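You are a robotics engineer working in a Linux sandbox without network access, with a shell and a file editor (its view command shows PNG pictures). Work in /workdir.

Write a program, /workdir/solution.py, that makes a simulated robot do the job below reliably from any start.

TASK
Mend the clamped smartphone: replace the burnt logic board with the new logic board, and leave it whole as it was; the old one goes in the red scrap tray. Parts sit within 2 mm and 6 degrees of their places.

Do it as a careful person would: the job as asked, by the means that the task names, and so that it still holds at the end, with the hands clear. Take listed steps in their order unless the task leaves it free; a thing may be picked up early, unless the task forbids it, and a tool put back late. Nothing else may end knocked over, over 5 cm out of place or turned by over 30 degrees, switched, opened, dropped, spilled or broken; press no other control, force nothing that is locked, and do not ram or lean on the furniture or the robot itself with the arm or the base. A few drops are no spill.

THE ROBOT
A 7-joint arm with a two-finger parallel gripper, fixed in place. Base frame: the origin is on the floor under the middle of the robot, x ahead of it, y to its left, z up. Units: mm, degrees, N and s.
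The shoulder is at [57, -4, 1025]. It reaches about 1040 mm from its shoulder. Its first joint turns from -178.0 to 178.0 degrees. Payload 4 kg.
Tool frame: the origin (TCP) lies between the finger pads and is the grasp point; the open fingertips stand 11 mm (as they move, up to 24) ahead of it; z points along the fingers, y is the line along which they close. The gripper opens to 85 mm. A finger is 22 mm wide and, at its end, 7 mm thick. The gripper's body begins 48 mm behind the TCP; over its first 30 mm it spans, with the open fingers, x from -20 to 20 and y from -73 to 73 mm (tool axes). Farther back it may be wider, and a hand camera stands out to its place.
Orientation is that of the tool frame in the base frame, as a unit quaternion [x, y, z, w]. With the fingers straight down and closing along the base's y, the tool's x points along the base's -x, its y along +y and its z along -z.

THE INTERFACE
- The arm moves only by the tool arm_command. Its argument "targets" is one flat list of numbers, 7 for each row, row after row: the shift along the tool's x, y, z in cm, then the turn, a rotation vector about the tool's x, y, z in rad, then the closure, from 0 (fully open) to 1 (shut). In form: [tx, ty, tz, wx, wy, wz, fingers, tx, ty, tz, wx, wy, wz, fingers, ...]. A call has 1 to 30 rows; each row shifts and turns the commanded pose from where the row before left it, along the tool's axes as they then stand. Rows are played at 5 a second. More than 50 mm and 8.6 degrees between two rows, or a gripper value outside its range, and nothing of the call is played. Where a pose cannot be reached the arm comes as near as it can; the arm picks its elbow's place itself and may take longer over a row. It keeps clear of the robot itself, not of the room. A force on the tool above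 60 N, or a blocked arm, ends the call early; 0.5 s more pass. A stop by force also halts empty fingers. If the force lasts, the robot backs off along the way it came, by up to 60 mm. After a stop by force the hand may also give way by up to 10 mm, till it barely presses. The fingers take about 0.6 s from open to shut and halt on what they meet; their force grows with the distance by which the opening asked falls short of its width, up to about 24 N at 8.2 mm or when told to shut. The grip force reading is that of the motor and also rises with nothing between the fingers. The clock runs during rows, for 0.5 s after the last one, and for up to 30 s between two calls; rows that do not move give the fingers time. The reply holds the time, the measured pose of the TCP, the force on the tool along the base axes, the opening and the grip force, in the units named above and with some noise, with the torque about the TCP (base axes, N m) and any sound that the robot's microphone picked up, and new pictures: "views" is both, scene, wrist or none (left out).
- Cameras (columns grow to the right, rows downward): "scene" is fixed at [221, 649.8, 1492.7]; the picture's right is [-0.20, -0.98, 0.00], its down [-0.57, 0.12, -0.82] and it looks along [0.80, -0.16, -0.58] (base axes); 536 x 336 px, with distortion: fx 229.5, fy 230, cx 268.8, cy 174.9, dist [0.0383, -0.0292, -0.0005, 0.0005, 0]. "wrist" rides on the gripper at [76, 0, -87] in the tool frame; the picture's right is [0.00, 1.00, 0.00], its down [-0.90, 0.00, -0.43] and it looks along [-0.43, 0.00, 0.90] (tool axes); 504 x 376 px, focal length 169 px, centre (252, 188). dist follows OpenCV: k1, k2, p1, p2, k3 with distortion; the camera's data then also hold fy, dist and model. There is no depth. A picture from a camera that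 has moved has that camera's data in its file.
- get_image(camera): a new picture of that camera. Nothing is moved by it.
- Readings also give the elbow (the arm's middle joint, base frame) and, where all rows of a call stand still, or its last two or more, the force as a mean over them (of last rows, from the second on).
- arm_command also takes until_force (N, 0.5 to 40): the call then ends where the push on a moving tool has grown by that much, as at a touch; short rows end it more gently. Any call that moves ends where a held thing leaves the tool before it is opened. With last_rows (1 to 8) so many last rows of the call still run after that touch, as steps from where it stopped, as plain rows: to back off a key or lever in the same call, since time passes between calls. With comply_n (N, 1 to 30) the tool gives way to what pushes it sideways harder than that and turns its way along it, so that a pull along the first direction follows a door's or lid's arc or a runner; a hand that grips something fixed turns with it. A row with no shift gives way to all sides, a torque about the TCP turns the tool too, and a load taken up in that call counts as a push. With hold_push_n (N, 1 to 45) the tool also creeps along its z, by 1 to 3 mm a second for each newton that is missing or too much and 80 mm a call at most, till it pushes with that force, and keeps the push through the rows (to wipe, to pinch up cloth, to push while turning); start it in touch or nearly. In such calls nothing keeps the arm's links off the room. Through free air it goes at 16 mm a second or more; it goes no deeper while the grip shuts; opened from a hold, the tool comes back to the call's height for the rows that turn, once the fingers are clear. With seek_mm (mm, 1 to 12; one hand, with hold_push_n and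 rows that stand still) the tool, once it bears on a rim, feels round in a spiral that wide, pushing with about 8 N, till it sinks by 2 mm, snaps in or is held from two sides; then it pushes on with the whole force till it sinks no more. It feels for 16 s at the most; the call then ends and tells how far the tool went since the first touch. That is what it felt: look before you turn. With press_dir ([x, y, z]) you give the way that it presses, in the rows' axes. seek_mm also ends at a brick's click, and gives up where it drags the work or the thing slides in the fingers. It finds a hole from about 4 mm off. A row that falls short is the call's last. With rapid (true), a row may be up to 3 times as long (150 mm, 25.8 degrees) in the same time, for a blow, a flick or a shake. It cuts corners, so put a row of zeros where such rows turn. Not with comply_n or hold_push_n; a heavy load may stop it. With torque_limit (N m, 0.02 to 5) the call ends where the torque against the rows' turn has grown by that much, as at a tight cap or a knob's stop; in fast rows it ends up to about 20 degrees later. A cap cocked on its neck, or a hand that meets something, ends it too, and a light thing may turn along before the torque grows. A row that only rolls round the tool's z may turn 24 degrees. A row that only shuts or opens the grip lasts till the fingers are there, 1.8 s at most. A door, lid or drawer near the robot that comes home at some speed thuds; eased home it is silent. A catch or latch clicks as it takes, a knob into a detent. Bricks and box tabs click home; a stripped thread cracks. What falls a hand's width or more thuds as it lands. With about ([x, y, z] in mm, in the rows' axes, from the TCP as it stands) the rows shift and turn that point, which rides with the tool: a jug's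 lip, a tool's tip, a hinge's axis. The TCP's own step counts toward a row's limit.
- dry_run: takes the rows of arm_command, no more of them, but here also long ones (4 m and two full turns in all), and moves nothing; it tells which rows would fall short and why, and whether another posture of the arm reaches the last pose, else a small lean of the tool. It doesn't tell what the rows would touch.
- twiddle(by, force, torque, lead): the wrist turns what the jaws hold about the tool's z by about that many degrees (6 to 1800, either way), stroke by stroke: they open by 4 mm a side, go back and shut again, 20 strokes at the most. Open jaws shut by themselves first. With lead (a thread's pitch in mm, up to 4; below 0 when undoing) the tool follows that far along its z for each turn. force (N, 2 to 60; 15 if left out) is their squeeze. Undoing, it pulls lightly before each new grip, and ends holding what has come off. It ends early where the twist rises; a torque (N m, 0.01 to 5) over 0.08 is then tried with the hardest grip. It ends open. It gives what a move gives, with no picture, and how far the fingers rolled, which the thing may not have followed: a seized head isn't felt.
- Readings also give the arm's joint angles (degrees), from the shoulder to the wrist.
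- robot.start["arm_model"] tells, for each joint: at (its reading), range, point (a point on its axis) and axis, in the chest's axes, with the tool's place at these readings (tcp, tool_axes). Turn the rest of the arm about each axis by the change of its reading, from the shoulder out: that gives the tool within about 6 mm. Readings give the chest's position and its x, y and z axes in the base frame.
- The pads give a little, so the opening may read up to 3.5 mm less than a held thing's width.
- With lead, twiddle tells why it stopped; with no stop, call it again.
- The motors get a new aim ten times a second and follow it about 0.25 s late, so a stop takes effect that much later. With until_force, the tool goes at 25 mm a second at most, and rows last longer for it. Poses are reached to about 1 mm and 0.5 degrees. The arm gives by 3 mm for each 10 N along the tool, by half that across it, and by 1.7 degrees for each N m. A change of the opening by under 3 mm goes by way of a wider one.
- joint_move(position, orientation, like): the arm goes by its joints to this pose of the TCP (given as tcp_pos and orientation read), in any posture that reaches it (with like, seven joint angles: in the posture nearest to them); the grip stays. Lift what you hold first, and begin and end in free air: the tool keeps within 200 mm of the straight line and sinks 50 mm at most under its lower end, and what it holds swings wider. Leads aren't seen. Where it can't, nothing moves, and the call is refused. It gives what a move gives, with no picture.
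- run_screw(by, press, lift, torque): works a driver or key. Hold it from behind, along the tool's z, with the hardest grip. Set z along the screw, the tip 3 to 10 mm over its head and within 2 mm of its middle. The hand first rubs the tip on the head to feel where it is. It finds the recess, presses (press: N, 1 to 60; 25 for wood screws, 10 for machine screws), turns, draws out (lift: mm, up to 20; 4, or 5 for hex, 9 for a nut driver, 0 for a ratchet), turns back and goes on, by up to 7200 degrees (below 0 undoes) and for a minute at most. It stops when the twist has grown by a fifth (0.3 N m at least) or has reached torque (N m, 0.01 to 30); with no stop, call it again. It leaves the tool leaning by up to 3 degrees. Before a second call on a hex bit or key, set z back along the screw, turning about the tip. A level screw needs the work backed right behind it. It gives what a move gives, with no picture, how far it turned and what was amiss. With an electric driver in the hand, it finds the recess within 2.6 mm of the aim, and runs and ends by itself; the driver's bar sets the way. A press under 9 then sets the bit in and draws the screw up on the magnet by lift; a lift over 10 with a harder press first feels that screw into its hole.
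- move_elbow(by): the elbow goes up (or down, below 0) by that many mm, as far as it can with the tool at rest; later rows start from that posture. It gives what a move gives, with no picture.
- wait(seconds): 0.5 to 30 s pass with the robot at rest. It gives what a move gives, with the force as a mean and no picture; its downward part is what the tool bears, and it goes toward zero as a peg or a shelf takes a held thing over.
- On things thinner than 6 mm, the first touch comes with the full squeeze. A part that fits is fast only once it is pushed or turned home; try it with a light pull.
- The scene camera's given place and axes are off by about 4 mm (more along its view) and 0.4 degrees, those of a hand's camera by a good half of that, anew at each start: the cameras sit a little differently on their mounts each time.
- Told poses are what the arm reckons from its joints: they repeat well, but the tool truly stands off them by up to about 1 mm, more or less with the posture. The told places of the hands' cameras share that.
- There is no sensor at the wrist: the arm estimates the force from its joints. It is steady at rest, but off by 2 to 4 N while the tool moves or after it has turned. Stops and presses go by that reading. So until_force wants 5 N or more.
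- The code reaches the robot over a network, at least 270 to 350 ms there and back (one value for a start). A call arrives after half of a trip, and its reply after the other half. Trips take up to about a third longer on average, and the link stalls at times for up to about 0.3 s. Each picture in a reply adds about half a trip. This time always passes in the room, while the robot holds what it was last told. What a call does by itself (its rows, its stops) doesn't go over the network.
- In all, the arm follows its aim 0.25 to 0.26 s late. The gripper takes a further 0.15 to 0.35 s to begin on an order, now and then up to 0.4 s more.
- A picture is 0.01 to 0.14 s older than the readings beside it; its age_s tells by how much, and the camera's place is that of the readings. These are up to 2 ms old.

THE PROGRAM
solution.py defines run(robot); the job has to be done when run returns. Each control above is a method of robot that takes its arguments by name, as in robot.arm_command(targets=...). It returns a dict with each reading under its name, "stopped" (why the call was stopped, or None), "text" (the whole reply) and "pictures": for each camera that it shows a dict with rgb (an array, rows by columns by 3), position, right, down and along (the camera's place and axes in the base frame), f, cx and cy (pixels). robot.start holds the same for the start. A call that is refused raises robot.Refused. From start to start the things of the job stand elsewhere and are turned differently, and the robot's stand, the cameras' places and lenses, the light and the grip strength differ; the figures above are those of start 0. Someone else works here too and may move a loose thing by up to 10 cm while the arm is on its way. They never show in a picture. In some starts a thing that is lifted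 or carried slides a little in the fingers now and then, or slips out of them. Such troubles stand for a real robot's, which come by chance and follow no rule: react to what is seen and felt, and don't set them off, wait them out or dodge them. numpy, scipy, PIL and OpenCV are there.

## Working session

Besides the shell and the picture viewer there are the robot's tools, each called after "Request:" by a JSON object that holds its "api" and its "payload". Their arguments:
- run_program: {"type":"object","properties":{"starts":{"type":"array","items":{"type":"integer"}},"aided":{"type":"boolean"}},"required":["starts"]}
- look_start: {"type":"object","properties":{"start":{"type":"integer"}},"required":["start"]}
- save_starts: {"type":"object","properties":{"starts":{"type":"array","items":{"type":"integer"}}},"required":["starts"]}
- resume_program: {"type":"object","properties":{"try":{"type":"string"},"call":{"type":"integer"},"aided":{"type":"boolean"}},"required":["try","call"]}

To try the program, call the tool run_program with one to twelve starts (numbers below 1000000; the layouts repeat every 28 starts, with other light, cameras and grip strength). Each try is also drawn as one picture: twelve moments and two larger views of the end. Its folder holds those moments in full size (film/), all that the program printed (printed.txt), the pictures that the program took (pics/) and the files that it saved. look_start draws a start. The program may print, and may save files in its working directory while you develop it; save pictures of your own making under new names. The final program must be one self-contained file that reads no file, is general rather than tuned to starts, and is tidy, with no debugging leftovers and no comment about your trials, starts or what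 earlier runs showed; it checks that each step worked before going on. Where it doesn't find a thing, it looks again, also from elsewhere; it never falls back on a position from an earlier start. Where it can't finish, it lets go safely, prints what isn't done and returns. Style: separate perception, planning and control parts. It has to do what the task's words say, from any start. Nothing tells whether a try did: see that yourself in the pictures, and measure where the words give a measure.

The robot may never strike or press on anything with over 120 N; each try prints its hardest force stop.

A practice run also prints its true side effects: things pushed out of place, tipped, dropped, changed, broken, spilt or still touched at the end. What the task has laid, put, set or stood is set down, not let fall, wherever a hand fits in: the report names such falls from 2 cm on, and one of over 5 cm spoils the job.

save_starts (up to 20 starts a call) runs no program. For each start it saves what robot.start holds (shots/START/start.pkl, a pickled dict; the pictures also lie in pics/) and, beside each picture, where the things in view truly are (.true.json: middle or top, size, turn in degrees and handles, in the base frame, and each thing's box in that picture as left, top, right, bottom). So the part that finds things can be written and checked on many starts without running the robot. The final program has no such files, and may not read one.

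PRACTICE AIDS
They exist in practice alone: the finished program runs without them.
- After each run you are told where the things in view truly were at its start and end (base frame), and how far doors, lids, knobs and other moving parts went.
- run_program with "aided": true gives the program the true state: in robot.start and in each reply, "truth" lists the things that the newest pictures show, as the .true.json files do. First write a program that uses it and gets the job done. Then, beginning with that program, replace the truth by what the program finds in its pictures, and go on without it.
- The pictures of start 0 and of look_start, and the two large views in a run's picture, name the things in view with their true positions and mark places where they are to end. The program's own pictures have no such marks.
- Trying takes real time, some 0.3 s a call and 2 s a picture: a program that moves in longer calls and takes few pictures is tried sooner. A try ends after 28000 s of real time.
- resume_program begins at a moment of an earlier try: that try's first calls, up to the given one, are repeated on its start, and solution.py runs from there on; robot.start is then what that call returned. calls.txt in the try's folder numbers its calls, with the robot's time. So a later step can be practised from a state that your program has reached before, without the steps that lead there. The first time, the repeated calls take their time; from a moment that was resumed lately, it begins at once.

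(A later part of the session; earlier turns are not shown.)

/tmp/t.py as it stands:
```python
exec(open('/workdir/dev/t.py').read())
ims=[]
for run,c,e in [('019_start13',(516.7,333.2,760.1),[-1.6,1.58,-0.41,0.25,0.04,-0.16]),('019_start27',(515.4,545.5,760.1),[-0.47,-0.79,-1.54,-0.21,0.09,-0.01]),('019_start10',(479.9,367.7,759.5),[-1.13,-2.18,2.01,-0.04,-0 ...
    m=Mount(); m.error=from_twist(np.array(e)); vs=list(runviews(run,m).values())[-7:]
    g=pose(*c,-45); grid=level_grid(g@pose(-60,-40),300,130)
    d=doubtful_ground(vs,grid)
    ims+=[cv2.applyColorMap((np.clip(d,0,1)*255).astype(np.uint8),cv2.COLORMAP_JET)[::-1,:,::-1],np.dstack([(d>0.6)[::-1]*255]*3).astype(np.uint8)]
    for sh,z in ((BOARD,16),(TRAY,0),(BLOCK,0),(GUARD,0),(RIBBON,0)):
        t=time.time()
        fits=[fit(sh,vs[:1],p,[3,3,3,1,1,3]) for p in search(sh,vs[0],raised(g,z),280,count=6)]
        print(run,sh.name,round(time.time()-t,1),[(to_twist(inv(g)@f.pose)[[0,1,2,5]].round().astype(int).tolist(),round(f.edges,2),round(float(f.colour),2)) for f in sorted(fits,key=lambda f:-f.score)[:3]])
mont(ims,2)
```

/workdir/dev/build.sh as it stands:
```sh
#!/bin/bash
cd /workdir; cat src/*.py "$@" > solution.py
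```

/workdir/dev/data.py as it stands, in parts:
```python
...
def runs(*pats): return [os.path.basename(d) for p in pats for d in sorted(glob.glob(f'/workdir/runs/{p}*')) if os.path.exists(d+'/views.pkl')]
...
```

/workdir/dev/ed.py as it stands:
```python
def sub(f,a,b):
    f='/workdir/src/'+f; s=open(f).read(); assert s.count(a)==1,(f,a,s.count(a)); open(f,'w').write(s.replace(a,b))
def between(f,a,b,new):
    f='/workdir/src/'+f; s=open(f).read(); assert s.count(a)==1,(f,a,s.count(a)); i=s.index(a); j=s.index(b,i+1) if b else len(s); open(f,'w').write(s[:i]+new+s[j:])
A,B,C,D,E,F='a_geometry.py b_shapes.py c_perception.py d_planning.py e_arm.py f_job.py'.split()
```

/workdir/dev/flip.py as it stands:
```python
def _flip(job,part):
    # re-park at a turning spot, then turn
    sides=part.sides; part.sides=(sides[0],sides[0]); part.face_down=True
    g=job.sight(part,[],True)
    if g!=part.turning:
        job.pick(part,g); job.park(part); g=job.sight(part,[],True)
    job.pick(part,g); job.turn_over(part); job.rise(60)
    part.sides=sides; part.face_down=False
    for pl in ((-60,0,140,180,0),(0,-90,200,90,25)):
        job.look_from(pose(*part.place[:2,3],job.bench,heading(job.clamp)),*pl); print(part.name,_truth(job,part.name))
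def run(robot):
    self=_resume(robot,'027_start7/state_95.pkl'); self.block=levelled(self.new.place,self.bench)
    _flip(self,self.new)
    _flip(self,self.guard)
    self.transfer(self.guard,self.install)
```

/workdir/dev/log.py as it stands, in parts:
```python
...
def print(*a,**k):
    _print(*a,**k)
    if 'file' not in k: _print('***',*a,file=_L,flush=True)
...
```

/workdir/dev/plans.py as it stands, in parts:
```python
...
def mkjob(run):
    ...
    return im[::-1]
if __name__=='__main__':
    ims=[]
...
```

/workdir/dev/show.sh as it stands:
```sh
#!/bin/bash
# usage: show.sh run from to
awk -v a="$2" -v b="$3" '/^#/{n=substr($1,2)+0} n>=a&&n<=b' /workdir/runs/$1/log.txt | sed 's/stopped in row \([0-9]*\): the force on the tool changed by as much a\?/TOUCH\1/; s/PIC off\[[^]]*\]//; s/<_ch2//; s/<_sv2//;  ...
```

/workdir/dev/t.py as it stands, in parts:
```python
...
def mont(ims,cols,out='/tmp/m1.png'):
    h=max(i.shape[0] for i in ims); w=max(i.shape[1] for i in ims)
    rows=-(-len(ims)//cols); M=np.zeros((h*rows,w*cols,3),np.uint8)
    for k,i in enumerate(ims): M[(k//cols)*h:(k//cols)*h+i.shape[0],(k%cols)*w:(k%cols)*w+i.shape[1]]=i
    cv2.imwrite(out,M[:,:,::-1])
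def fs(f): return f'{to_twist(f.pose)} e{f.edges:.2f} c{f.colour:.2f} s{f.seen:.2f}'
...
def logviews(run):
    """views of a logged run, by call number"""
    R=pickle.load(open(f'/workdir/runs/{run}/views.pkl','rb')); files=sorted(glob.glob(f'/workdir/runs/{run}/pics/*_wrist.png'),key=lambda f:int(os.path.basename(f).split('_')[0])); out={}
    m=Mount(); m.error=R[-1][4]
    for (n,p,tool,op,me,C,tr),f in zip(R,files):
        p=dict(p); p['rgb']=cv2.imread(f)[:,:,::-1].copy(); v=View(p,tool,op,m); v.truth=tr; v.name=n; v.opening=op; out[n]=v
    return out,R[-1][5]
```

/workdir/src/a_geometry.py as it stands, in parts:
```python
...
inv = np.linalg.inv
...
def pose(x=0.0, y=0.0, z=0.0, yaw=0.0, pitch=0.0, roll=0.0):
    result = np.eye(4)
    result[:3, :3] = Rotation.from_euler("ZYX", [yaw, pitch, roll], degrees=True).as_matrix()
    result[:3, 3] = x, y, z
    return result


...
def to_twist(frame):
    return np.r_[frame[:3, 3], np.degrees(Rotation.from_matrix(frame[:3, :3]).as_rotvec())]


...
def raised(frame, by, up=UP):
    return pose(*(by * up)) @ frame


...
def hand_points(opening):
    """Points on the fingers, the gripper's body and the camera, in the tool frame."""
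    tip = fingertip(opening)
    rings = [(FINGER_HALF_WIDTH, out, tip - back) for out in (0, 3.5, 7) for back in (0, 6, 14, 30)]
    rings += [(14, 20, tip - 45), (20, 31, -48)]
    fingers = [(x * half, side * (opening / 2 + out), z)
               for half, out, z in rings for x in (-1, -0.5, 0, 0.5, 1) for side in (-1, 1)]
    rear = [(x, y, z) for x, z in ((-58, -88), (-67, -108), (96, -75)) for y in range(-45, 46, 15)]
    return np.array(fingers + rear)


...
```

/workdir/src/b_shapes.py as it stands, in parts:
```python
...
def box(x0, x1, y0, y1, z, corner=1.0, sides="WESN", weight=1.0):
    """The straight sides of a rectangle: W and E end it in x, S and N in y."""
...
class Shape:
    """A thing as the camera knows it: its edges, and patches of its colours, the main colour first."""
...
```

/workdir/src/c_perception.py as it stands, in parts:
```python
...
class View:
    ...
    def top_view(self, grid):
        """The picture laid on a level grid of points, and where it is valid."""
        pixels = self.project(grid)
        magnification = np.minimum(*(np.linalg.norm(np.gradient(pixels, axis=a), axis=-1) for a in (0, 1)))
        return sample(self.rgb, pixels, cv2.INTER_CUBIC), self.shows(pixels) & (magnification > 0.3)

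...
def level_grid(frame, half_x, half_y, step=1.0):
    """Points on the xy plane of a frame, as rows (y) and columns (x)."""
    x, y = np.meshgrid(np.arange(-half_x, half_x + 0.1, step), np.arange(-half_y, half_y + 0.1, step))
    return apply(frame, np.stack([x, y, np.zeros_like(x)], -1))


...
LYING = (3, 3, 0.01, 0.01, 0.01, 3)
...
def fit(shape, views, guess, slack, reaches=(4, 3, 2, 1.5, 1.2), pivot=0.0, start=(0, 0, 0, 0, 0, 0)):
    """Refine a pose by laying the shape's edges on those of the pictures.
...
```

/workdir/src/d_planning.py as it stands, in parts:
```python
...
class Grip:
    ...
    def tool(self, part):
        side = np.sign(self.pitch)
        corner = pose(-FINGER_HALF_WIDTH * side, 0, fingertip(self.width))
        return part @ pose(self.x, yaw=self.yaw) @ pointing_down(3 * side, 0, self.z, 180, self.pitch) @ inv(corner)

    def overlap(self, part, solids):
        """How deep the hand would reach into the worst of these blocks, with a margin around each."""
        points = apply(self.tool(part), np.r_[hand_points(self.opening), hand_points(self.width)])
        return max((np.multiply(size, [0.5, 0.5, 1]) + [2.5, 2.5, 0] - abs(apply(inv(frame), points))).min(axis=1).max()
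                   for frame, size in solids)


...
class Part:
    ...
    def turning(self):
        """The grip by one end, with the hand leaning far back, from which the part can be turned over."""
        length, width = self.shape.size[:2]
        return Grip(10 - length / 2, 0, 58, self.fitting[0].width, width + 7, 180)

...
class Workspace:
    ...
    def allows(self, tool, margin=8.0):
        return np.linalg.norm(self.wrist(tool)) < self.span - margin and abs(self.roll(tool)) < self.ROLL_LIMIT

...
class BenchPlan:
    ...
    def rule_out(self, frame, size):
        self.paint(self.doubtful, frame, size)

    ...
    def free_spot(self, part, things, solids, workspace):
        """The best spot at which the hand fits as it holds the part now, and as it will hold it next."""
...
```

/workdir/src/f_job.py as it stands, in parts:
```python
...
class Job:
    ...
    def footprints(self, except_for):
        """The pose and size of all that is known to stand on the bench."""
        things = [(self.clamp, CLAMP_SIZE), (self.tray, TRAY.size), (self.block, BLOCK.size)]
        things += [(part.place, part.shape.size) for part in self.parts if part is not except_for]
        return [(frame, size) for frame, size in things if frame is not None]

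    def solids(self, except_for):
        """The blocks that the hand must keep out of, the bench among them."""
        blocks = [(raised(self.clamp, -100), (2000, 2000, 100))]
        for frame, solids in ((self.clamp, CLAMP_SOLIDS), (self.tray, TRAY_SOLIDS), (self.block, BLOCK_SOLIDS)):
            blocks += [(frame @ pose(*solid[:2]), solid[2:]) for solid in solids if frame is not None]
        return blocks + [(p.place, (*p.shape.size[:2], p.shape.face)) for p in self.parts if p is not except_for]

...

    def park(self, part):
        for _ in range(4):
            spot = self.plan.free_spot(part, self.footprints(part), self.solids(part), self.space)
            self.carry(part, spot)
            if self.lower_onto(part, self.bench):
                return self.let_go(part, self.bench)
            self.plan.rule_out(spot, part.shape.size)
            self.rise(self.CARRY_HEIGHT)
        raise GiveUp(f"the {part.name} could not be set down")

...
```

View /workdir/runs/029_start7/film.png

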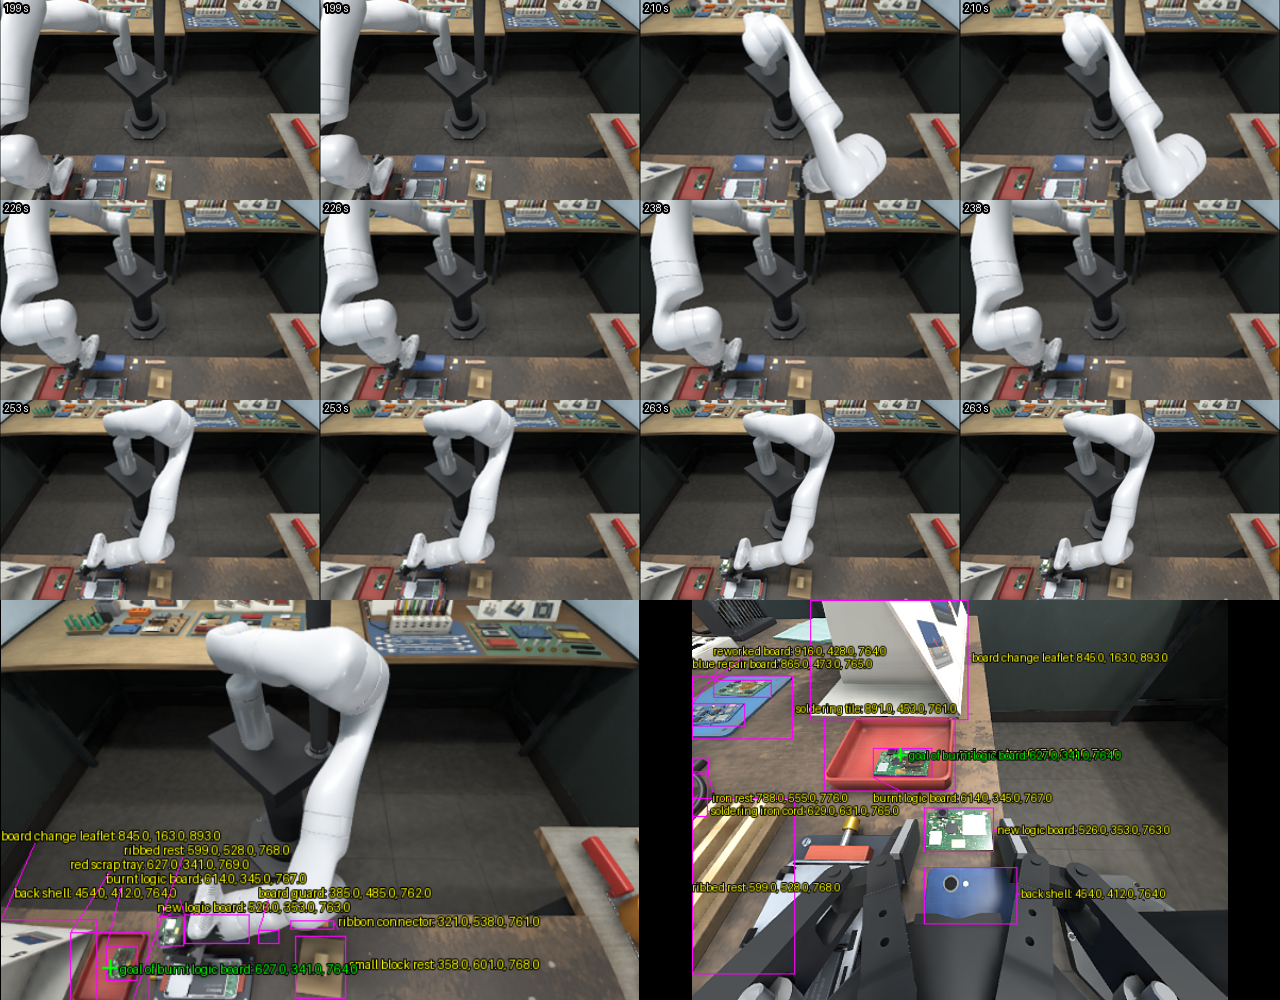

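```bash
cd /workdir && cat > /tmp/e.py <<'E'
exec(open('dev/ed.py').read())
sub(A,'rings += [(14, 20, tip - 45), (20, 31, -48)]','rings += [(14, 14, tip - 28), (19, 14, tip - 42), (19, 26, tip - 42), (20, 31, -48)]')
sub(F,'''    def park(self, part):
''','''    def park(self, part):
        if part.face_down:
            self.plan.rule_out(part.place, (5, 5, 0))
''')
E
python3 /tmp/e.py
cat > /tmp/a.py <<'E'
exec(open('dev/plans.py').read().replace("__main__","x"))
for run in runs('022_start1','022_start4','025','026'):
    job=mkjob(run); out=[]
    for p in job.parts[:3]:
        p.held_by=p.fitting[0]; p.place=job.plan.free_spot(p,job.footprints(p),job.solids(p),job.space); out.append((inv(job.clamp)@p.place)[:2,3].round().astype(int).tolist())
    job.burnt.place=job.tray; out.append('|')
    for p in (job.guard,job.ribbon,job.new):
        p.sides=(p.sides[0],)*2; p.face_down=True; p.held_by=p.fitting[0]; t=time.time()
        sp=inv(job.clamp)@job.plan.free_spot(p,job.footprints(p),job.solids(p),job.space); ok=job.space.allows(raised(p.turning.tool(job.clamp@sp),45),15) and p.turning.overlap(job.clamp@sp,job.solids(p))<1
        out.append(to_twist(sp)[[0,1,5]].round().astype(int).tolist()); out.append('%s %.0fs'%('' if ok else 'NO',time.time()-t))
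        p.face_down=False
    print(run,*out,flush=True)
E
python3 /tmp/a.py
```

```text
022_start1 [-180, -48] [39, -87] [-42, -66] | [39, -87, 0]  0s [-42, -72, 0]  0s [93, -87, 0]  0s
022_start4 [0, -87] [-99, -84] [-180, -81] | [-99, -84, 0]  0s [-180, -81, 0]  0s [93, -87, 0]  0s
025_start27 [0, -87] [-99, -84] [123, -96] | [-270, -84, 40]  2s [123, -96, 0]  0s [-270, -84, 40]  1s
025_start3 [-180, -39] [3, -87] [-78, -96] | [3, -87, 0]  0s [-78, -96, 0]  0s [81, -87, 0]  0s
025_start6 [-180, -51] [39, -84] [-42, -66] | [39, -87, 0]  0s [-42, -66, 0]  0s [90, -87, 0]  0s
025_start7 [0, -87] [-99, -84] [123, -99] | [-99, -84, 0]  0s [123, -99, 0]  0s [-141, 63, 40]  1s
026_start10 [-180, -42] [39, -87] [-42, -66] | [39, -87, 0]  0s [-42, -66, 0]  0s [93, -87, 0]  0s
026_start11 [0, -87] [93, -78] [-240, -96] | [93, -87, 0]  0s [-120, -108, 0]  0s [-261, -24, 40]  1s
026_start12 [0, -84] [-99, -84] [-180, -63] | [-99, -84, 0]  0s [123, -96, 0]  0s [93, -87, 0]  0s
026_start13 [0, -84] [-99, -84] [-180, -66] | [-99, -84, 0]  0s [-180, -66, 0]  0s [93, -87, 0]  0s
026_start14 [-180, -42] [39, -87] [-42, -66] | [39, -87, 0]  0s [-42, -75, 0]  0s [93, -87, 0]  0s
026_start15 [-180, -48] [39, -87] [-42, -69] | [39, -87, 0]  0s [-42, -69, 0]  0s [90, -87, 0]  0s
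026_start16 [-180, -36] [84, -87] [-12, -66] | [84, -87, 0]  0s [-12, -66, 0]  0s [-84, -78, 0]  0s
026_start17 [0, -87] [-99, -84] [-180, -78] | [-96, -87, 0]  0s [123, -96, 0]  0s [93, -87, 0]  0s
026_start8 [-180, -48] [39, -84] [-42, -66] | [84, -87, 0]  0s [-42, -72, 0]  0s [93, -87, 0]  0s
026_start9 [-180, -36] [87, -87] [-12, -66] | [87, -87, 0]  0s [-12, -66, 0]  0s [-84, -78, 0]  0s
```

```bash
cd /workdir && dev/build.sh dev/log.py dev/flip.py
```

```text
(no output)
```

Request:
{"api": "resume_program", "payload": {"try": "027_start7", "call": 95, "aided": true}}

```text
start 7: the program crashed; ended at 506 s after 128 calls; force stops 0; side effects: none; picture: runs/030_start7/film.png
truly, at the start (base frame, mm): new logic board middle [358.0, 601.0, 779.0], turned -51.0 degrees; back shell middle [516.0, 474.0, 784.0], turned -45.0 degrees; red scrap tray top [627.0, 342.0, 764.0], turned -45.0 degrees; small block rest middle [358.0, 601.0, 768.0], turned -51.0 degrees
truly, at the end (base frame, mm): new logic board middle [386.0, 486.0, 764.0], turned -45.0 degrees; ribbon connector middle [321.0, 538.0, 761.0], turned -45.0 degrees; board guard middle [380.0, 492.0, 762.0], turned -46.0 degrees; back shell middle [454.0, 412.0, 764.0], turned -45.0 degrees; burnt logic board middle [614.0, 345.0, 767.0], turned -46.0 degrees; red scrap tray top [627.0, 341.0, 764.0], turned -45.0 degrees; small block rest middle [358.0, 601.0, 768.0], turned -51.0 degrees; ribbed rest middle [599.0, 528.0, 768.0], turned -45.0 degrees; red scrap tray middle [627.0, 341.0, 769.0], turned -45.0 degrees
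truly, parts that move: soldering station dial turns from 0 (shut) to 140 (open) degrees: 0 at the start, 0 to 0 on the way, 0 at the end
new logic board [-149.6   58.4    2.8] yaw38 tilt177
new logic board [-149.6   58.4    2.8] yaw38 tilt177
board guard [-108.8  -83.6    2.8] yaw-2 tilt180
board guard [-108.8  -83.6    2.8] yaw-2 tilt180
board guard: the arm fell short of a pose
Traceback (most recent call last):
  File "solution.py", line 1156, in transfer
    grip = self.sight(part, failed, deliver == self.install)
  File "solution.py", line 1238, in sight
    arm.swing(self.space.pulled_in(high, 5), opening=grip.opening)
    ~~~~~~~~~^^^^^^^^^^^^^^^^^^^^^^^^^^^^^^^^^^^^^^^^^^^^^^^^^^^^^
  File "solution.py", line 914, in swing
    self.move(target, step, turn, opening, **options)
    ~~~~~~~~~^^^^^^^^^^^^^^^^^^^^^^^^^^^^^^^^^^^^^^^^
  File "solution.py", line 904, in move
    raise Setback("the arm fell short of a pose")
<run_path>.Setback: the arm fell short of a pose

During handling of the above exception, another exception occurred:

Traceback (most recent call last):
  File "solution.py", line 1553, in run
    self.transfer(self.guard,self.install)
    ~~~~~~~~~~~~~^^^^^^^^^^^^^^^^^^^^^^^^^
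  File "solution.py", line 1524, in _tr2
    return _tr(self,part,deliver)
  File "solution.py", line 1168, in transfer
    self.recover(part)
    ~~~~~~~~~~~~^^^^^^
  File "solution.py", line 1193, in recover
    self.loosen_up()
    ~~~~~~~~~~~~~~^^
  File "solution.py", line 1198, in loosen_up
    self.rise(160)
    ~~~~~~~~~^^^^^
  File "solution.py", line 1206, in rise
    self.arm.move(self.space.pulled_in(raised(self.arm.aim, missing), 5), step=15)
    ~~~~~~~~~~~~~^^^^^^^^^^^^^^^^^^^^^^^^^^^^^^^^^^^^^^^^^^^^^^^^^^^^^^^^^^^^^^^^^
  File "solution.py", line 904, in move
    raise Setback("the arm fell short of a pose")
<run_path>.Setback: the arm fell short of a pose
```

```bash
cd /workdir && W=260 dev/show.sh 030_start7 116 260 | grep -v "home_in\|feel_down\|ease<\|follow<\|in hand\|set_open" | awk '/^#/{n=substr($1,2)+0} (n>=132&&n<=150)||n>=166' | cut -c1-250
```

```text
#132 t271.6 turn_over<_flip tip[-144.5 58.6] low71.0 y41 p57.5 w50.8 F[1 1 -2] J[83 68 8 54 57 67 -113] r-63
#133 t275.8 swing<turn_over tip[-138.2 41.1] low81.7 y40 p-0.3 w50.8 F[3 4 -1] J[55 74 -22 12 21 95 -64] r-62
#134 t282.6 swing<turn_over tip[-133.2 45 ] low69.9 y-170 p0.0 w50.8 F[1 2 0] 
#135 t284.6 swing<turn_over tip[-132.7 46.5] low68.2 y-140 p0.4 w50.8 F[-1 2 -1] 
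#136 t287.8 swing<turn_over tip[-137.7 65 ] low58.9 y-140 p-44.9 w50.8 F[-2 -1 -1] J[72 66 -9 51 58 68 74] r117
#137 t289.6 turn_over<_flip tip[-138 64.6] low19.4 y-140 p-44.8 w50.8 F[-2 1 0] J[72 69 -8 52 59 66 71] r117
#138 t290.9 turn_over<_flip tip[-137.7 64.7] low14.7 y-140 p-44.9 w50.8 F[-2 1 0] J[72 69 -8 52 59 65 71] r117
#139 t292.1 turn_over<_flip tip[-141.5 61.3] low15.2 y-140 p-43.2 w50.8 F[0 1 2] J[71 68 -9 52 58 65 72] r117
#140 t293.5 turn_over<_flip tip[-146.2 57.6] low16.3 y-140 p-37.4 w50.8 F[1 1 4] J[68 68 -12 50 55 66 77] r116
#141 t295.4 turn_over<_flip tip[-151.2 54.5] low17.8 y-140 p-27.6 w50.8 F[0 -1 7] 
#142 t297.6 turn_over<_flip tip[-156 51.2] low20.6 y-140 p-13.4 w50.8 F[-3 -2 11] 
#143 t300.0 turn_over<_flip tip[-161.2 47.3] low21.0 y-140 p2.7 w50.8 F[-4 4 12] 
#145 t304.1 turn_over<_flip tip[-156.6 46.9] low22.1 y-140 p2.8 w57.5 F[0 1 -1] 
#146 t305.5 rise<_flip tip[-152.9 25.6] low58.7 y-140 p2.8 w57.5 F[0 4 -1] 
#147 t307.7 look_from<_flip tip[-121.2 41.1] low34.9 y180 p-1.5 w57.5 F[0 2 1] 
*** new logic board [-149.6 58.4 2.8] yaw38 tilt177
#148 t311.8 look_from<_flip tip[-142.1 -54.4] low65.6 y91 p26.5 w57.5 F[1 3 -1] J[70 39 9 97 12 20 -30] r-14 
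*** new logic board [-149.6 58.4 2.8] yaw38 tilt177
 grip board guard DOWN [-100.3 -84.7 0 0 0 -0.4] (-8.0, 0, 58, 180) overlap -0.0
#149 t314.0 swing<sight tip[-142.4 -52.4] low70.2 y90 p1.5 w57.5 F[1 3 0] J[59 52 -2 62 4 66 -18] r-14
#150 t317.4 swing<sight tip[-103.6 -88.4] low56.7 y-1 p1.5 w57.5 F[2 4 1] J[68 48 19 76 -14 58 -93] r-102
#166 t351.4 swing<turn_over tip[-95.9 -84.7] low69.9 y145 p-0.0 w50.8 F[1 4 1] 
#167 t353.6 swing<turn_over tip[-93.8 -84.8] low67.8 y179 p-0.2 w50.8 F[0 2 1] 
#168 t356.8 swing<turn_over tip[-97 -84.7] low58.8 y179 p-44.9 w50.8 F[-1 2 0] J[74 67 -6 48 42 94 49] r77
#169 t358.6 turn_over<_flip tip[-96.4 -85 ] low19.7 y180 p-45.2 w50.8 F[-1 2 2] J[74 70 -6 49 42 91 46] r77
#170 t359.8 turn_over<_flip tip[-96.4 -84.9] low15.0 y180 p-45.2 w50.8 F[-1 3 3] J[74 70 -6 49 42 90 46] r77
#171 t361.0 turn_over<_flip tip[-101.9 -84.3] low15.1 y179 p-43.5 w50.8 F[1 0 4] J[74 70 -6 49 41 90 46] r76
#172 t362.5 turn_over<_flip tip[-109.2 -84.2] low14.6 y179 p-37.2 w50.8 F[2 0 4] J[71 66 -9 53 39 85 46] r76
#173 t364.3 turn_over<_flip tip[-113.7 -84.1] low16.2 y179 p-27.7 w50.8 F[1 0 8] 
#174 t366.5 turn_over<_flip tip[-120.6 -83.7] low17.2 y179 p-13.7 w50.8 F[-1 1 11] 
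#175 t368.9 turn_over<_flip tip[-126.2 -82.8] low17.9 y180 p5.1 w50.8 F[-4 4 13] 
#177 t372.8 turn_over<_flip tip[-121.3 -85.3] low21.2 y180 p5.0 w58.0 F[0 2 1] 
#178 t374.2 rise<_flip tip[-121.8 -84.5] low60.8 y180 p5.0 w58.0 F[-1 2 1] 
#179 t375.6 look_from<_flip tip[-84 -85.4] low34.5 y-180 p-0.1 w58.0 F[0 2 1] 
*** board guard [-108.8 -83.6 2.8] yaw-2 tilt180
#180 t379.6 look_from<_flip tip[-100.5 -198.6] low68.2 y90 p24.9 w58.0 F[2 4 0] J[78 26 18 125 2 6 -20] r-14 
*** board guard [-108.8 -83.6 2.8] yaw-2 tilt180
#181 t381.2 look_from<look_for tip[-77.2 -199.8] low75.9 y101 p24.9 w85.2 F[2 4 0] J[55 25 -1 126 7 4 -7] r0 
#182 t390.4 look_from<look_for tip[-134 -91.7] low83.1 y-169 p-0.1 w85.2 F[0 2 0] 
 fit guard settled<look_for n2 [-14.4 11.8 16.8 -3.7 -5.7 -91.1] d[18 -3.6 16.7 0.8 -4.2 -1 ] e0.80 c1.00 s1.00
 fit guard settled<look_for n2 [-14.4 12.9 16 0 0 -89.9] d[-1.1 0 0 0 0 1.4] e0.56 c1.00 s1.00
 fit guard settled<look_for n2 [-109 -82.9 -1.4 1.6 3.4 178.3] d[-0.1 0.7 1.1 0.6 -1.4 0.1] e0.74 c1.00 s1.00
 fit guard settled<look_for n2 [-109.1 -83.1 0 0 0 178.2] d[0.1 0.3 0 0 0 -0.1] e0.68 c1.00 s1.00
 fit guard settled<look_for n2 [-109 -82.9 -1.4 -2.2 1 -1.6] d[0.1 -0.7 1 -0.6 1.3 0.1] e0.74 c1.00 s1.00
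 fit guard settled<look_for n2 [-109 -83.1 0 0 0 -1.8] d[-0.1 -0.2 0 0 0 -0.1] e0.69 c1.00 s1.00
 fit guard settled<look_for n2 [-108.9 -84.8 -1.6 1.3 4.1 178.4] d[0.8 -0.3 -3.5 3.4 -4.6 0.8] e0.68 c1.00 s1.00
 fit guard settled<look_for n2 [-109 -83.8 0 0 0 178.1] d[0.1 -1.1 0 0 0 -0.3] e0.68 c1.00 s1.00
 fit guard settled<look_for n2 [-108.9 -84.8 -1.6 -2.6 0.8 -1.5] d[-0.8 0.2 -3.4 -3.5 4.5 0.9] e0.68 c1.00 s1.00
 fit guard settled<look_for n2 [-109 -83.5 0 0 0 -1.9] d[-0.1 1.3 0 0 0 -0.4] e0.70 c1.00 s1.00
 fit guard settled<look_for n2 [-15.8 -8.3 25.4 0.3 -9.6 85.9] d[0.8 -0.4 1 -5.7 -6.1 -3.7] e0.68 c1.00 s1.00
 found board guard DOWN [-14.4 11.8 16.8 -3.7 -5.7 -91.1] truth [-108.8 -83.6 2.8] yaw-2 tilt180
 grip board guard DOWN [-14.4 11.8 16.8 -3.7 -5.7 -91.1] (8, 2.0, 12, 0) overlap 0.3
#183 t394.6 swing<sight tip[-14.4 13.3] low48.8 y89 p6.0 w58.5 F[1 3 1] J[44 57 -11 57 13 62 -11] r-3
#184 t395.8 sight<transfer tip[-14.4 13.6] low44.0 y89 p6.1 w58.5 F[1 2 1] J[44 57 -11 57 13 61 -11] r-3 
 fit guard sight<transfer n1 [-15.2 11 16.9 -3.7 -5.6 -89.2] d[0.9 -0.8 0 0 0 1.9] e0.45 c1.00 s1.00
#185 t397.2 rise<look_for tip[-14.4 14 ] low69.8 y89 p6.1 w58.5 F[1 2 1] J[44 55 -12 56 13 64 -11] r-3
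#186 t399.3 look_from<look_for tip[-9 -105.5] low75.5 y92 p25.1 w85.2 F[2 3 0] J[36 34 -16 110 38 15 -35] r-0 
#187 t409.4 look_from<look_for tip[-48.2 9.7] low83.3 y-177 p-0.1 w85.2 F[-1 2 0] 
 fit guard settled<look_for n2 [-148.5 57.5 0.8 0.2 -0.4 -141.7] d[0.9 -5.3 -5 -0.9 -3.1 0.1] e0.83 c1.00 s1.00
 fit guard settled<look_for n2 [-148.8 57.9 0 0 0 -141.8] d[0 -0.5 0 0 0 -0.1] e0.82 c1.00 s1.00
 fit guard settled<look_for n2 [-148.5 57.5 0.8 -0.5 0 38.4] d[-0.9 5.3 -5 0.8 3.2 0.1] e0.83 c1.00 s1.00
 fit guard settled<look_for n2 [-148.8 57.9 0 0 0 38.2] d[0 0.6 0 0 0 -0.2] e0.83 c1.00 s1.00
 fit guard settled<look_for n2 [-16.7 9.7 18.9 -5.3 5.8 90.4] d[-4.8 -1.1 8.4 -1.7 3.8 -1 ] e0.66 c1.00 s1.00
 fit guard settled<look_for n2 [-20.2 21.7 0 0 0 89.9] d[-0.8 -1.2 0 0 0 0.3] e0.35 c1.00 s1.00
 fit guard settled<look_for n2 [-14.6 10.5 18.4 2.7 -8.7 -91.3] d[-1.5 1.5 -3.7 8.8 -0.4 -2.9] e0.69 c1.00 s1.00
 fit guard settled<look_for n2 [-15.2 10.4 16 0 0 -90.6] d[0.2 -0.6 0 0 0 1.2] e0.50 c1.00 s1.00
 fit guard settled<look_for n2 [-14.6 10.5 18.4 -8.7 -2.7 88.3] d[2 -1.4 -4.4 -8.7 0 -2.9] e0.69 c1.00 s1.00
 fit guard settled<look_for n2 [-15.2 10.3 16 0 0 89.4] d[-0.2 0.6 0 0 0 1.2] e0.49 c1.00 s1.00
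 found board guard DOWN [-148.8 57.9 0 0 0 38.2] truth [-108.8 -83.6 2.8] yaw-2 tilt180
 grip board guard DOWN [-148.8 57.9 0 0 0 38.2] (-8, 2.0, -22, 0) overlap 0.9
#188 t412.8 swing<sight tip[-149.2 56.6] low48.2 y-142 p-22.1 w58.5 F[-3 2 1] 
#189 t414.2 sight<transfer tip[-149 56.7] low25.4 y-142 p-22.1 w58.5 F[-2 2 1] 
 fit guard sight<transfer n1 [-147.3 58.9 0 0 0 38.3] d[1.8 -0.1 0 0 0 0.1] e0.72 c1.00 s1.00
 fit guard pick<transfer n1 [-146.6 59.5 0 0 0 40.4] d[0.9 0 0 0 0 2 ] e0.94 c1.00 s0.64
#198 t429.7 pick<transfer tip[-148.1 58.2] low10.9 y-141 p-22.0 w50.8 F[0 -1 0] 
#199 t430.9 rise<pick tip[-148.2 58.3] low33.5 y-142 p-22.0 w50.8 F[1 -1 1] 
#200 t432.1 swing<carry tip[-148.3 58.4] low35.7 y-141 p-22.0 w50.8 F[1 -1 0] TRUE[-63.5 -133.3 -33.2] -42 tilt180/0
#201 t436.0 swing<carry tip[-99.4 -83.8] low36.4 y179 p-24.1 w50.8 F[3 -1 1] TRUE[-10.6 0.9 -33.4] -2 tilt180/0
#207 t447.8 let_go<park tip[-100.8 -84.1] low14.0 y179 p-24.0 w58.5 F[0 0 -3] 
#208 t449.2 let_go<park tip[-100.9 -83.1] low27.6 y179 p-24.0 w58.5 F[0 1 -2] 
 fit guard let_go<park n1 [-95.8 -83.8 0 0 0 0.6] d[3.3 0 0 0 0 0.5] e0.76 c1.00 s1.00
 grip board guard DOWN [-95.8 -83.8 0 0 0 0.6] (-8.0, 0, 58, 180) overlap -0.0
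#209 t450.8 rise<sight tip[-100.8 -83.4] low44.6 y179 p-24.0 w58.5 F[1 1 -2] 
#210 t452.6 swing<sight tip[-99.2 -84.1] low50.5 y179 p0.3 w58.5 F[1 1 -1] 
#211 t458.6 swing<sight tip[-99.4 -83.6] low57.9 y0 p-0.3 w58.5 F[3 1 -2] J[52 48 -7 72 6 60 -105] r-101
#212 t461.6 swing<sight tip[-102.5 -83.8] low46.4 y1 p57.9 w58.5 F[1 -1 -3] J[84 77 18 38 30 98 -124] r-102
#213 t463.1 sight<transfer tip[-102.6 -83.9] low21.2 y1 p57.9 w58.5 F[0 0 -3] J[84 79 18 38 30 97 -126] r-102 
 fit guard sight<transfer n1 [-99.6 -84.4 0 0 0 -1.1] d[-3.8 -0.6 0 0 0 -1.8] e0.90 c1.00 s1.00
#214 t464.9 rise<look_for tip[-102.8 -83.8] low70.4 y1 p57.8 w58.5 F[0 1 -4] J[85 75 18 39 31 99 -123] r-102
#215 t469.2 look_from<look_for tip[-74.1 -198.3] low74.2 y101 p24.8 w85.2 F[1 2 -2] J[70 26 18 126 116 -9 -118] r-0 
#216 t478.8 look_from<look_for tip[-129.4 -90.1] low81.8 y-170 p0.3 w85.2 F[1 1 -1] 
 fit guard settled<look_for n2 [-101.2 -83.3 -0.5 -0.5 10.1 -0.1] d[-0.4 0.3 -2 2 9.1 -0.4] e0.91 c1.00 s1.00
 fit guard settled<look_for n2 [-101.2 -83.3 -0.5 15.8 0.8 179.2] d[0.4 -0.3 -2 -2.1 -9 -0.3] e0.90 c1.00 s1.00
 fit guard settled<look_for n2 [-101.3 -83.3 -0.5 15.7 1 179.2] d[-5.3 -5.1 -9.4 -6.1 -8.4 0.2] e0.90 c1.00 s1.00
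 fit guard settled<look_for n2 [-14.4 12 16.5 -4.1 -5.2 -90.6] d[17.7 -3.5 16.4 0.7 -4.2 -0.8] e0.74 c1.00 s1.00
 fit guard settled<look_for n2 [-14.5 12.8 16 0 0 -89.7] d[-0.8 -0.1 0 0 0 1 ] e0.56 c1.00 s1.00
 fit guard settled<look_for n2 [-101.3 -83.4 -0.5 -0.8 10 -0.1] d[5.2 5.1 -9.5 6 8.6 0.3] e0.90 c1.00 s1.00
 fit guard settled<look_for n2 [-17.9 -21.2 36.8 -6.1 -2.6 88.4] d[-11.9 1.7 12.4 -5.3 2.4 -1.3] e0.65 c1.00 s1.00
 found board guard DOWN [-101.2 -83.3 -0.5 -0.5 10.1 -0.1] truth [-108.8 -83.6 2.8] yaw-1 tilt180
 grip board guard DOWN [-101.2 -83.3 -0.5 -0.5 10.1 -0.1] (0, 0.0, -12, 0) overlap 0.3
#217 t480.5 swing<sight tip[-90.2 -83.2] low46.5 y180 p-1.6 w58.5 F[1 2 -2] 
#218 t481.9 sight<transfer tip[-90.2 -83 ] low20.9 y180 p-1.6 w58.5 F[1 2 -2] 
 fit guard sight<transfer n1 [-100.4 -84 -0.7 -0.4 10.1 0.9] d[0.8 -0.7 0 0 0 1 ] e0.58 c1.00 s1.00
#219 t483.8 rise<look_for tip[-90.5 -83.2] low71.2 y180 p-1.6 w58.5 F[0 3 -1] 
#220 t487.4 look_from<look_for tip[-78.8 -198.3] low74.4 y101 p25.1 w85.2 F[3 2 -2] J[79 27 31 126 105 -15 -107] r-1 
#221 t499.1 look_from<look_for tip[-135.9 -89.7] low81.1 y-169 p0.2 w85.2 F[0 2 -2] 
 fit guard settled<look_for n2 [-101.1 -83.3 -0.6 15.1 0.5 179.3] d[0.3 -0.3 -1.6 -2 -8.4 -0.2] e0.91 c1.00 s1.00
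 fit guard settled<look_for n2 [-100.7 -83.5 0 0 0 -179.8] d[-0.5 0.1 0 0 0 0.4] e0.65 c1.00 s1.00
 fit guard settled<look_for n2 [-101.2 -83.3 -0.6 -0.2 9.6 -0.1] d[-0.3 0.2 -1.5 2.2 8.4 -0.2] e0.91 c1.00 s1.00
 fit guard settled<look_for n2 [-100.7 -83.5 0 0 0 0.1] d[0.5 -0.1 0 0 0 0.3] e0.67 c1.00 s1.00
 fit guard settled<look_for n2 [-101.2 -83.4 -0.6 -0.5 9.7 -0.2] d[4.9 6.5 -11.2 7.2 9.9 0.3] e0.90 c1.00 s1.00
 fit guard settled<look_for n2 [-100.7 -83.4 0 0 0 0.2] d[0.5 -0.1 0 0 0 0.4] e0.66 c1.00 s1.00
 fit guard settled<look_for n2 [-14.1 12.4 16 -3.3 -5.8 -91.3] d[17.5 -3.6 16.2 1.4 -4.3 -1.3] e0.80 c1.00 s1.00
 fit guard settled<look_for n2 [-14.4 12.8 16 0 0 -90 ] d[-0.3 -0.3 0 0 0 1.5] e0.58 c1.00 s1.00
 fit guard settled<look_for n2 [-101.2 -83.3 -0.5 15.1 0.5 179.3] d[-5 -6.4 -11 -7.4 -9.6 0.3] e0.91 c1.00 s1.00
 fit guard settled<look_for n2 [-100.7 -83.4 0 0 0 -179.8] d[-0.5 0.1 0 0 0 0.3] e0.67 c1.00 s1.00
 fit guard settled<look_for n2 [-16 -7.3 24.1 7.9 2.4 -92 ] d[-1.1 0.1 0.6 3.4 6 -2.1] e0.71 c1.00 s1.00
 found board guard DOWN [-101.1 -83.3 -0.6 15.1 0.5 179.3] truth [-108.8 -83.6 2.8] yaw-1 tilt180
 grip board guard DOWN [-101.1 -83.3 -0.6 15.1 0.5 179.3] (3, 0.4, 8, 0.0) overlap 0.0
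#222 t504.8 swing<sight tip[-106.7 -85.6] low55.6 y64 p-1.1 w58.5 F[2 2 -2] J[88 84 105 72 92 -107 -175] r-38 SHORT out of reach, approached as far as the arm can: row 20 (row 20: joint 7 at its end (1 is at the shoulder); short by 2.0 mm and 7.0 deg
*** board guard: the arm fell short of a pose
#223 t506.0 rise<loosen_up tip[-108.3 -87.3] low78.0 y64 p-1.2 w58.5 F[2 2 -3] J[88 79 101 72 97 -105 -175] r-38 SHORT out of reach, approached as far as the arm can: row 2 (row 2: joint 7 at its end (1 is at the shoulder); short by 9.0 mm and 1.0 de
```

View /workdir/runs/030_start7/film.png

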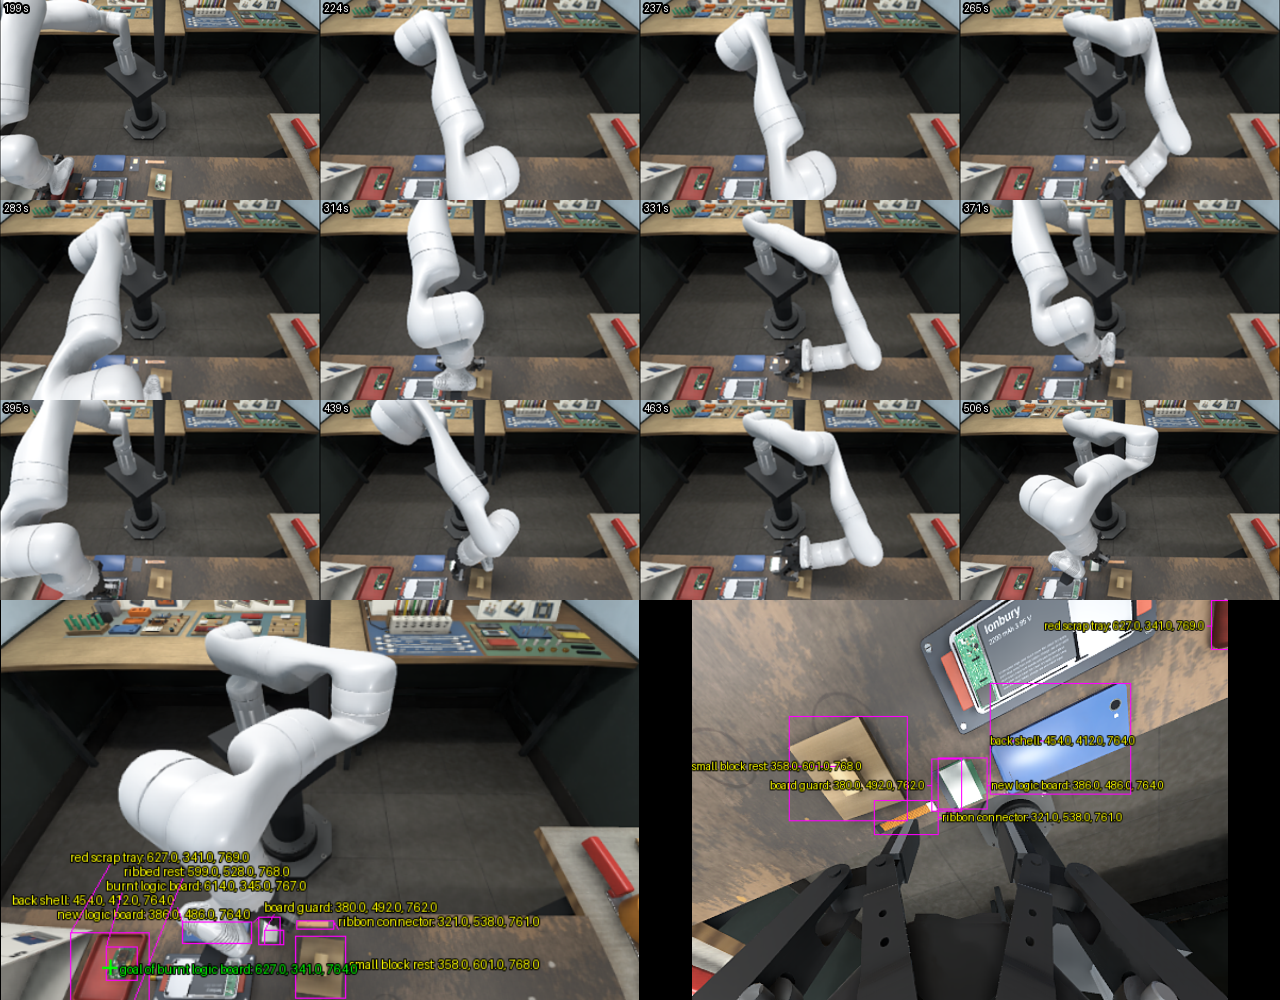

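```bash
cd /workdir && cat > /tmp/a.py <<'E'
exec(open('dev/t.py').read())
V,C=logviews('030_start7')
ims=[]
for n,p in ((147,C@pose(-149.6,58.4,4.5,38)),(148,C@pose(-149.6,58.4,4.5,38)),(189,C@pose(-149.6,58.4,4.5,38)),(187,C@pose(-149.6,58.4,4.5,38)),(179,C@pose(-108.8,-83.6,4,-2)),(182,C@pose(-108.8,-83.6,4,-2))):
    g=level_grid(p,30,35,0.18)
    im=V[n].top_view(g)[0][::-1].copy()
    for x in range(-30,31,10): cv2.line(im,(int((x+30)/0.18),0),(int((x+30)/0.18),8),(255,255,0))
    for y in range(-30,31,10): cv2.line(im,(0,int((35-y)/0.18)),(8,int((35-y)/0.18)),(255,255,0))
    ims.append(im); print(im[170:220,140:190].reshape(-1,3).mean(0))
mont(ims,3)
E
python3 /tmp/a.py
```

```text
[254.25 254.44 254.38]
[254.34 254.3  254.44]
[243.84 254.1  254.22]
[254.45 254.37 254.27]
[132.6  148.86 168.43]
[134.79 151.7  172.  ]
```

View /tmp/m1.png

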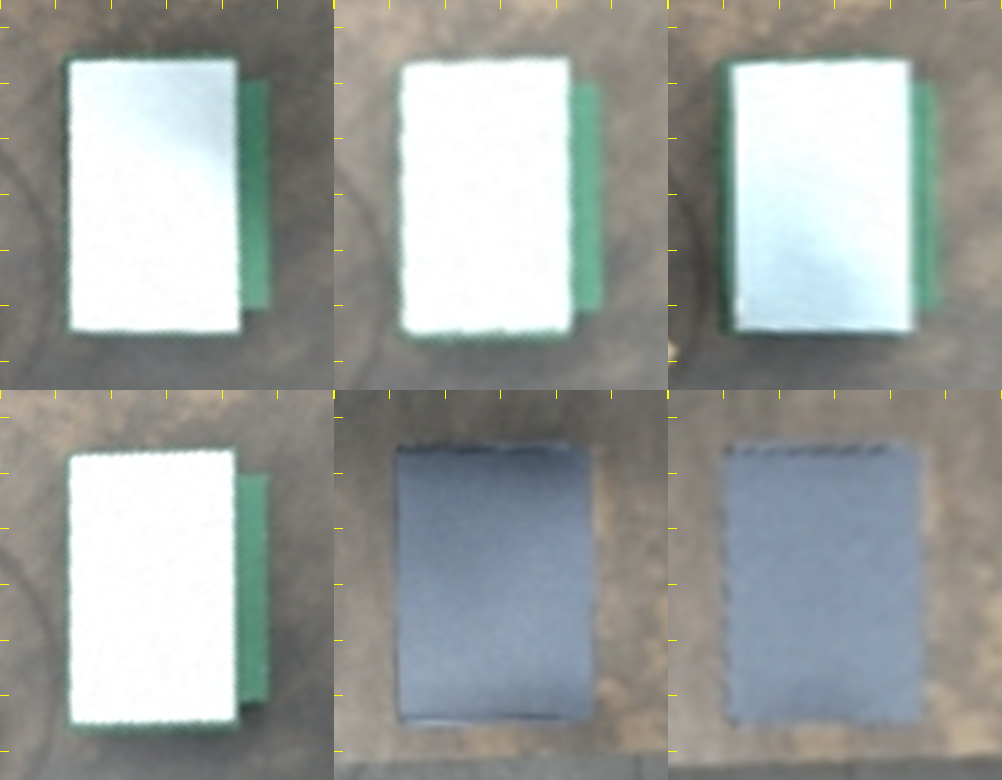

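```bash
cd /workdir && cat > /tmp/a.py <<'E'
exec(open('dev/t.py').read())
V,C=logviews('030_start7'); W,C2=logviews('028_start7')
sets=[([V[n] for n in (179,180,181,182)],C@pose(-108.8,-83.6,0,-2)),([W[n] for n in (179,180)],C2@pose(-105.3,-82.8,0,-3))]
for zw in (1,1.5,2,2.5):
  for zs,ys in ((4,25.3),(3,25.3),(2,25.3),(3.5,25)):
    s=Shape("g",(36,51,4),3,{"slate":[(-15,15,-20,20)]},box(-18,18,-25.5,25.5,zw,corner=2,sides="WE")+box(-13,13,-ys,ys,zs,sides="SN"))
    print(zw,zs,ys,[(round(fit(s,vs,p,LYING).edges,2),[round(fit(s,[v],p,LYING).edges,2) for v in vs]) for vs,p in sets])
vs=[V[n] for n in (147,148,187,189)]; p=C@pose(-149.6,58.4,0,38)
for z in (3.5,4,4.5,5):
  for z2 in (2.5,3.5):
    s=Shape("b",(36,51,5),4,{"metal":[(-14,10,-21,21)],"green":[(15,16,-18,18)]},box(-17.7,13,-24.6,24.6,z)+box(13,18.2,-20.4,20.4,z2,sides="ESN"))
    f=fit(s,vs,p,LYING); print(z,z2,fs(f)[-18:],to_twist(inv(p)@f.pose),[fs(fit(s,[v],p,LYING))[-17:-6] for v in vs])
E
python3 /tmp/a.py | sed 's/np.float64//g'
```

```text
1 4 25.3 [((0.71), [(0.76), (0.72), (0.77), (0.68)]), ((0.67), [(0.7), (0.74)])]
1 3 25.3 [((0.73), [(0.78), (0.79), (0.74), (0.68)]), ((0.72), [(0.71), (0.71)])]
1 2 25.3 [((0.75), [(0.8), (0.79), (0.77), (0.67)]), ((0.69), [(0.72), (0.74)])]
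1 3.5 25 [((0.75), [(0.8), (0.79), (0.78), (0.67)]), ((0.73), [(0.71), (0.74)])]
1.5 4 25.3 [((0.71), [(0.77), (0.69), (0.77), (0.68)]), ((0.67), [(0.72), (0.74)])]
1.5 3 25.3 [((0.73), [(0.76), (0.78), (0.75), (0.67)]), ((0.72), [(0.72), (0.69)])]
1.5 2 25.3 [((0.75), [(0.8), (0.78), (0.78), (0.67)]), ((0.71), [(0.72), (0.74)])]
1.5 3.5 25 [((0.76), [(0.8), (0.79), (0.78), (0.67)]), ((0.73), [(0.71), (0.74)])]
2 4 25.3 [((0.71), [(0.77), (0.69), (0.77), (0.68)]), ((0.67), [(0.72), (0.74)])]
2 3 25.3 [((0.73), [(0.77), (0.78), (0.73), (0.67)]), ((0.71), [(0.71), (0.69)])]
2 2 25.3 [((0.74), [(0.78), (0.78), (0.78), (0.67)]), ((0.7), [(0.75), (0.74)])]
2 3.5 25 [((0.75), [(0.78), (0.78), (0.77), (0.67)]), ((0.72), [(0.72), (0.73)])]
2.5 4 25.3 [((0.7), [(0.76), (0.65), (0.77), (0.67)]), ((0.65), [(0.72), (0.73)])]
2.5 3 25.3 [((0.72), [(0.75), (0.78), (0.73), (0.67)]), ((0.69), [(0.73), (0.69)])]
2.5 2 25.3 [((0.73), [(0.78), (0.78), (0.79), (0.66)]), ((0.68), [(0.75), (0.75)])]
2.5 3.5 25 [((0.73), [(0.77), (0.77), (0.77), (0.67)]), ((0.71), [(0.71), (0.73)])]
3.5 2.5  e0.80 c0.96 s1.00 [ 0.18 -0.2   0.   -0.    0.    0.58] ['e0.97 c0.96', 'e0.91 c0.97', 'e0.94 c0.98', 'e0.88 c0.96']
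3.5 3.5  e0.86 c0.96 s1.00 [ 0.15 -0.21  0.   -0.   -0.    0.52] ['e0.96 c0.96', 'e0.90 c0.97', 'e0.95 c0.98', 'e0.88 c0.96']
4 2.5  e0.83 c0.96 s1.00 [ 0.1  -0.26  0.   -0.   -0.    0.48] ['e0.96 c0.96', 'e0.90 c0.97', 'e0.92 c0.98', 'e0.71 c0.95']
4 3.5  e0.90 c0.96 s1.00 [ 0.07 -0.27  0.   -0.   -0.    0.48] ['e0.96 c0.96', 'e0.90 c0.97', 'e0.94 c0.98', 'e0.88 c0.96']
4.5 2.5  e0.82 c0.96 s1.00 [-0.01 -0.32 -0.   -0.   -0.    0.43] ['e0.88 c0.96', 'e0.90 c0.97', 'e0.75 c0.98', 'e0.73 c0.92']
4.5 3.5  e0.92 c0.96 s1.00 [-0.03 -0.33 -0.   -0.   -0.    0.47] ['e0.95 c0.96', 'e0.90 c0.97', 'e0.90 c0.98', 'e0.83 c0.93']
5 2.5  e0.80 c0.96 s1.00 [-0.24 -0.38 -0.    0.   -0.    0.52] ['e0.83 c0.96', 'e0.86 c0.97', 'e0.70 c0.98', 'e0.72 c0.86']
5 3.5  e0.90 c0.96 s1.00 [-0.17 -0.4  -0.    0.   -0.    0.51] ['e0.93 c0.96', 'e0.90 c0.97', 'e0.74 c0.98', 'e0.67 c0.89']
```

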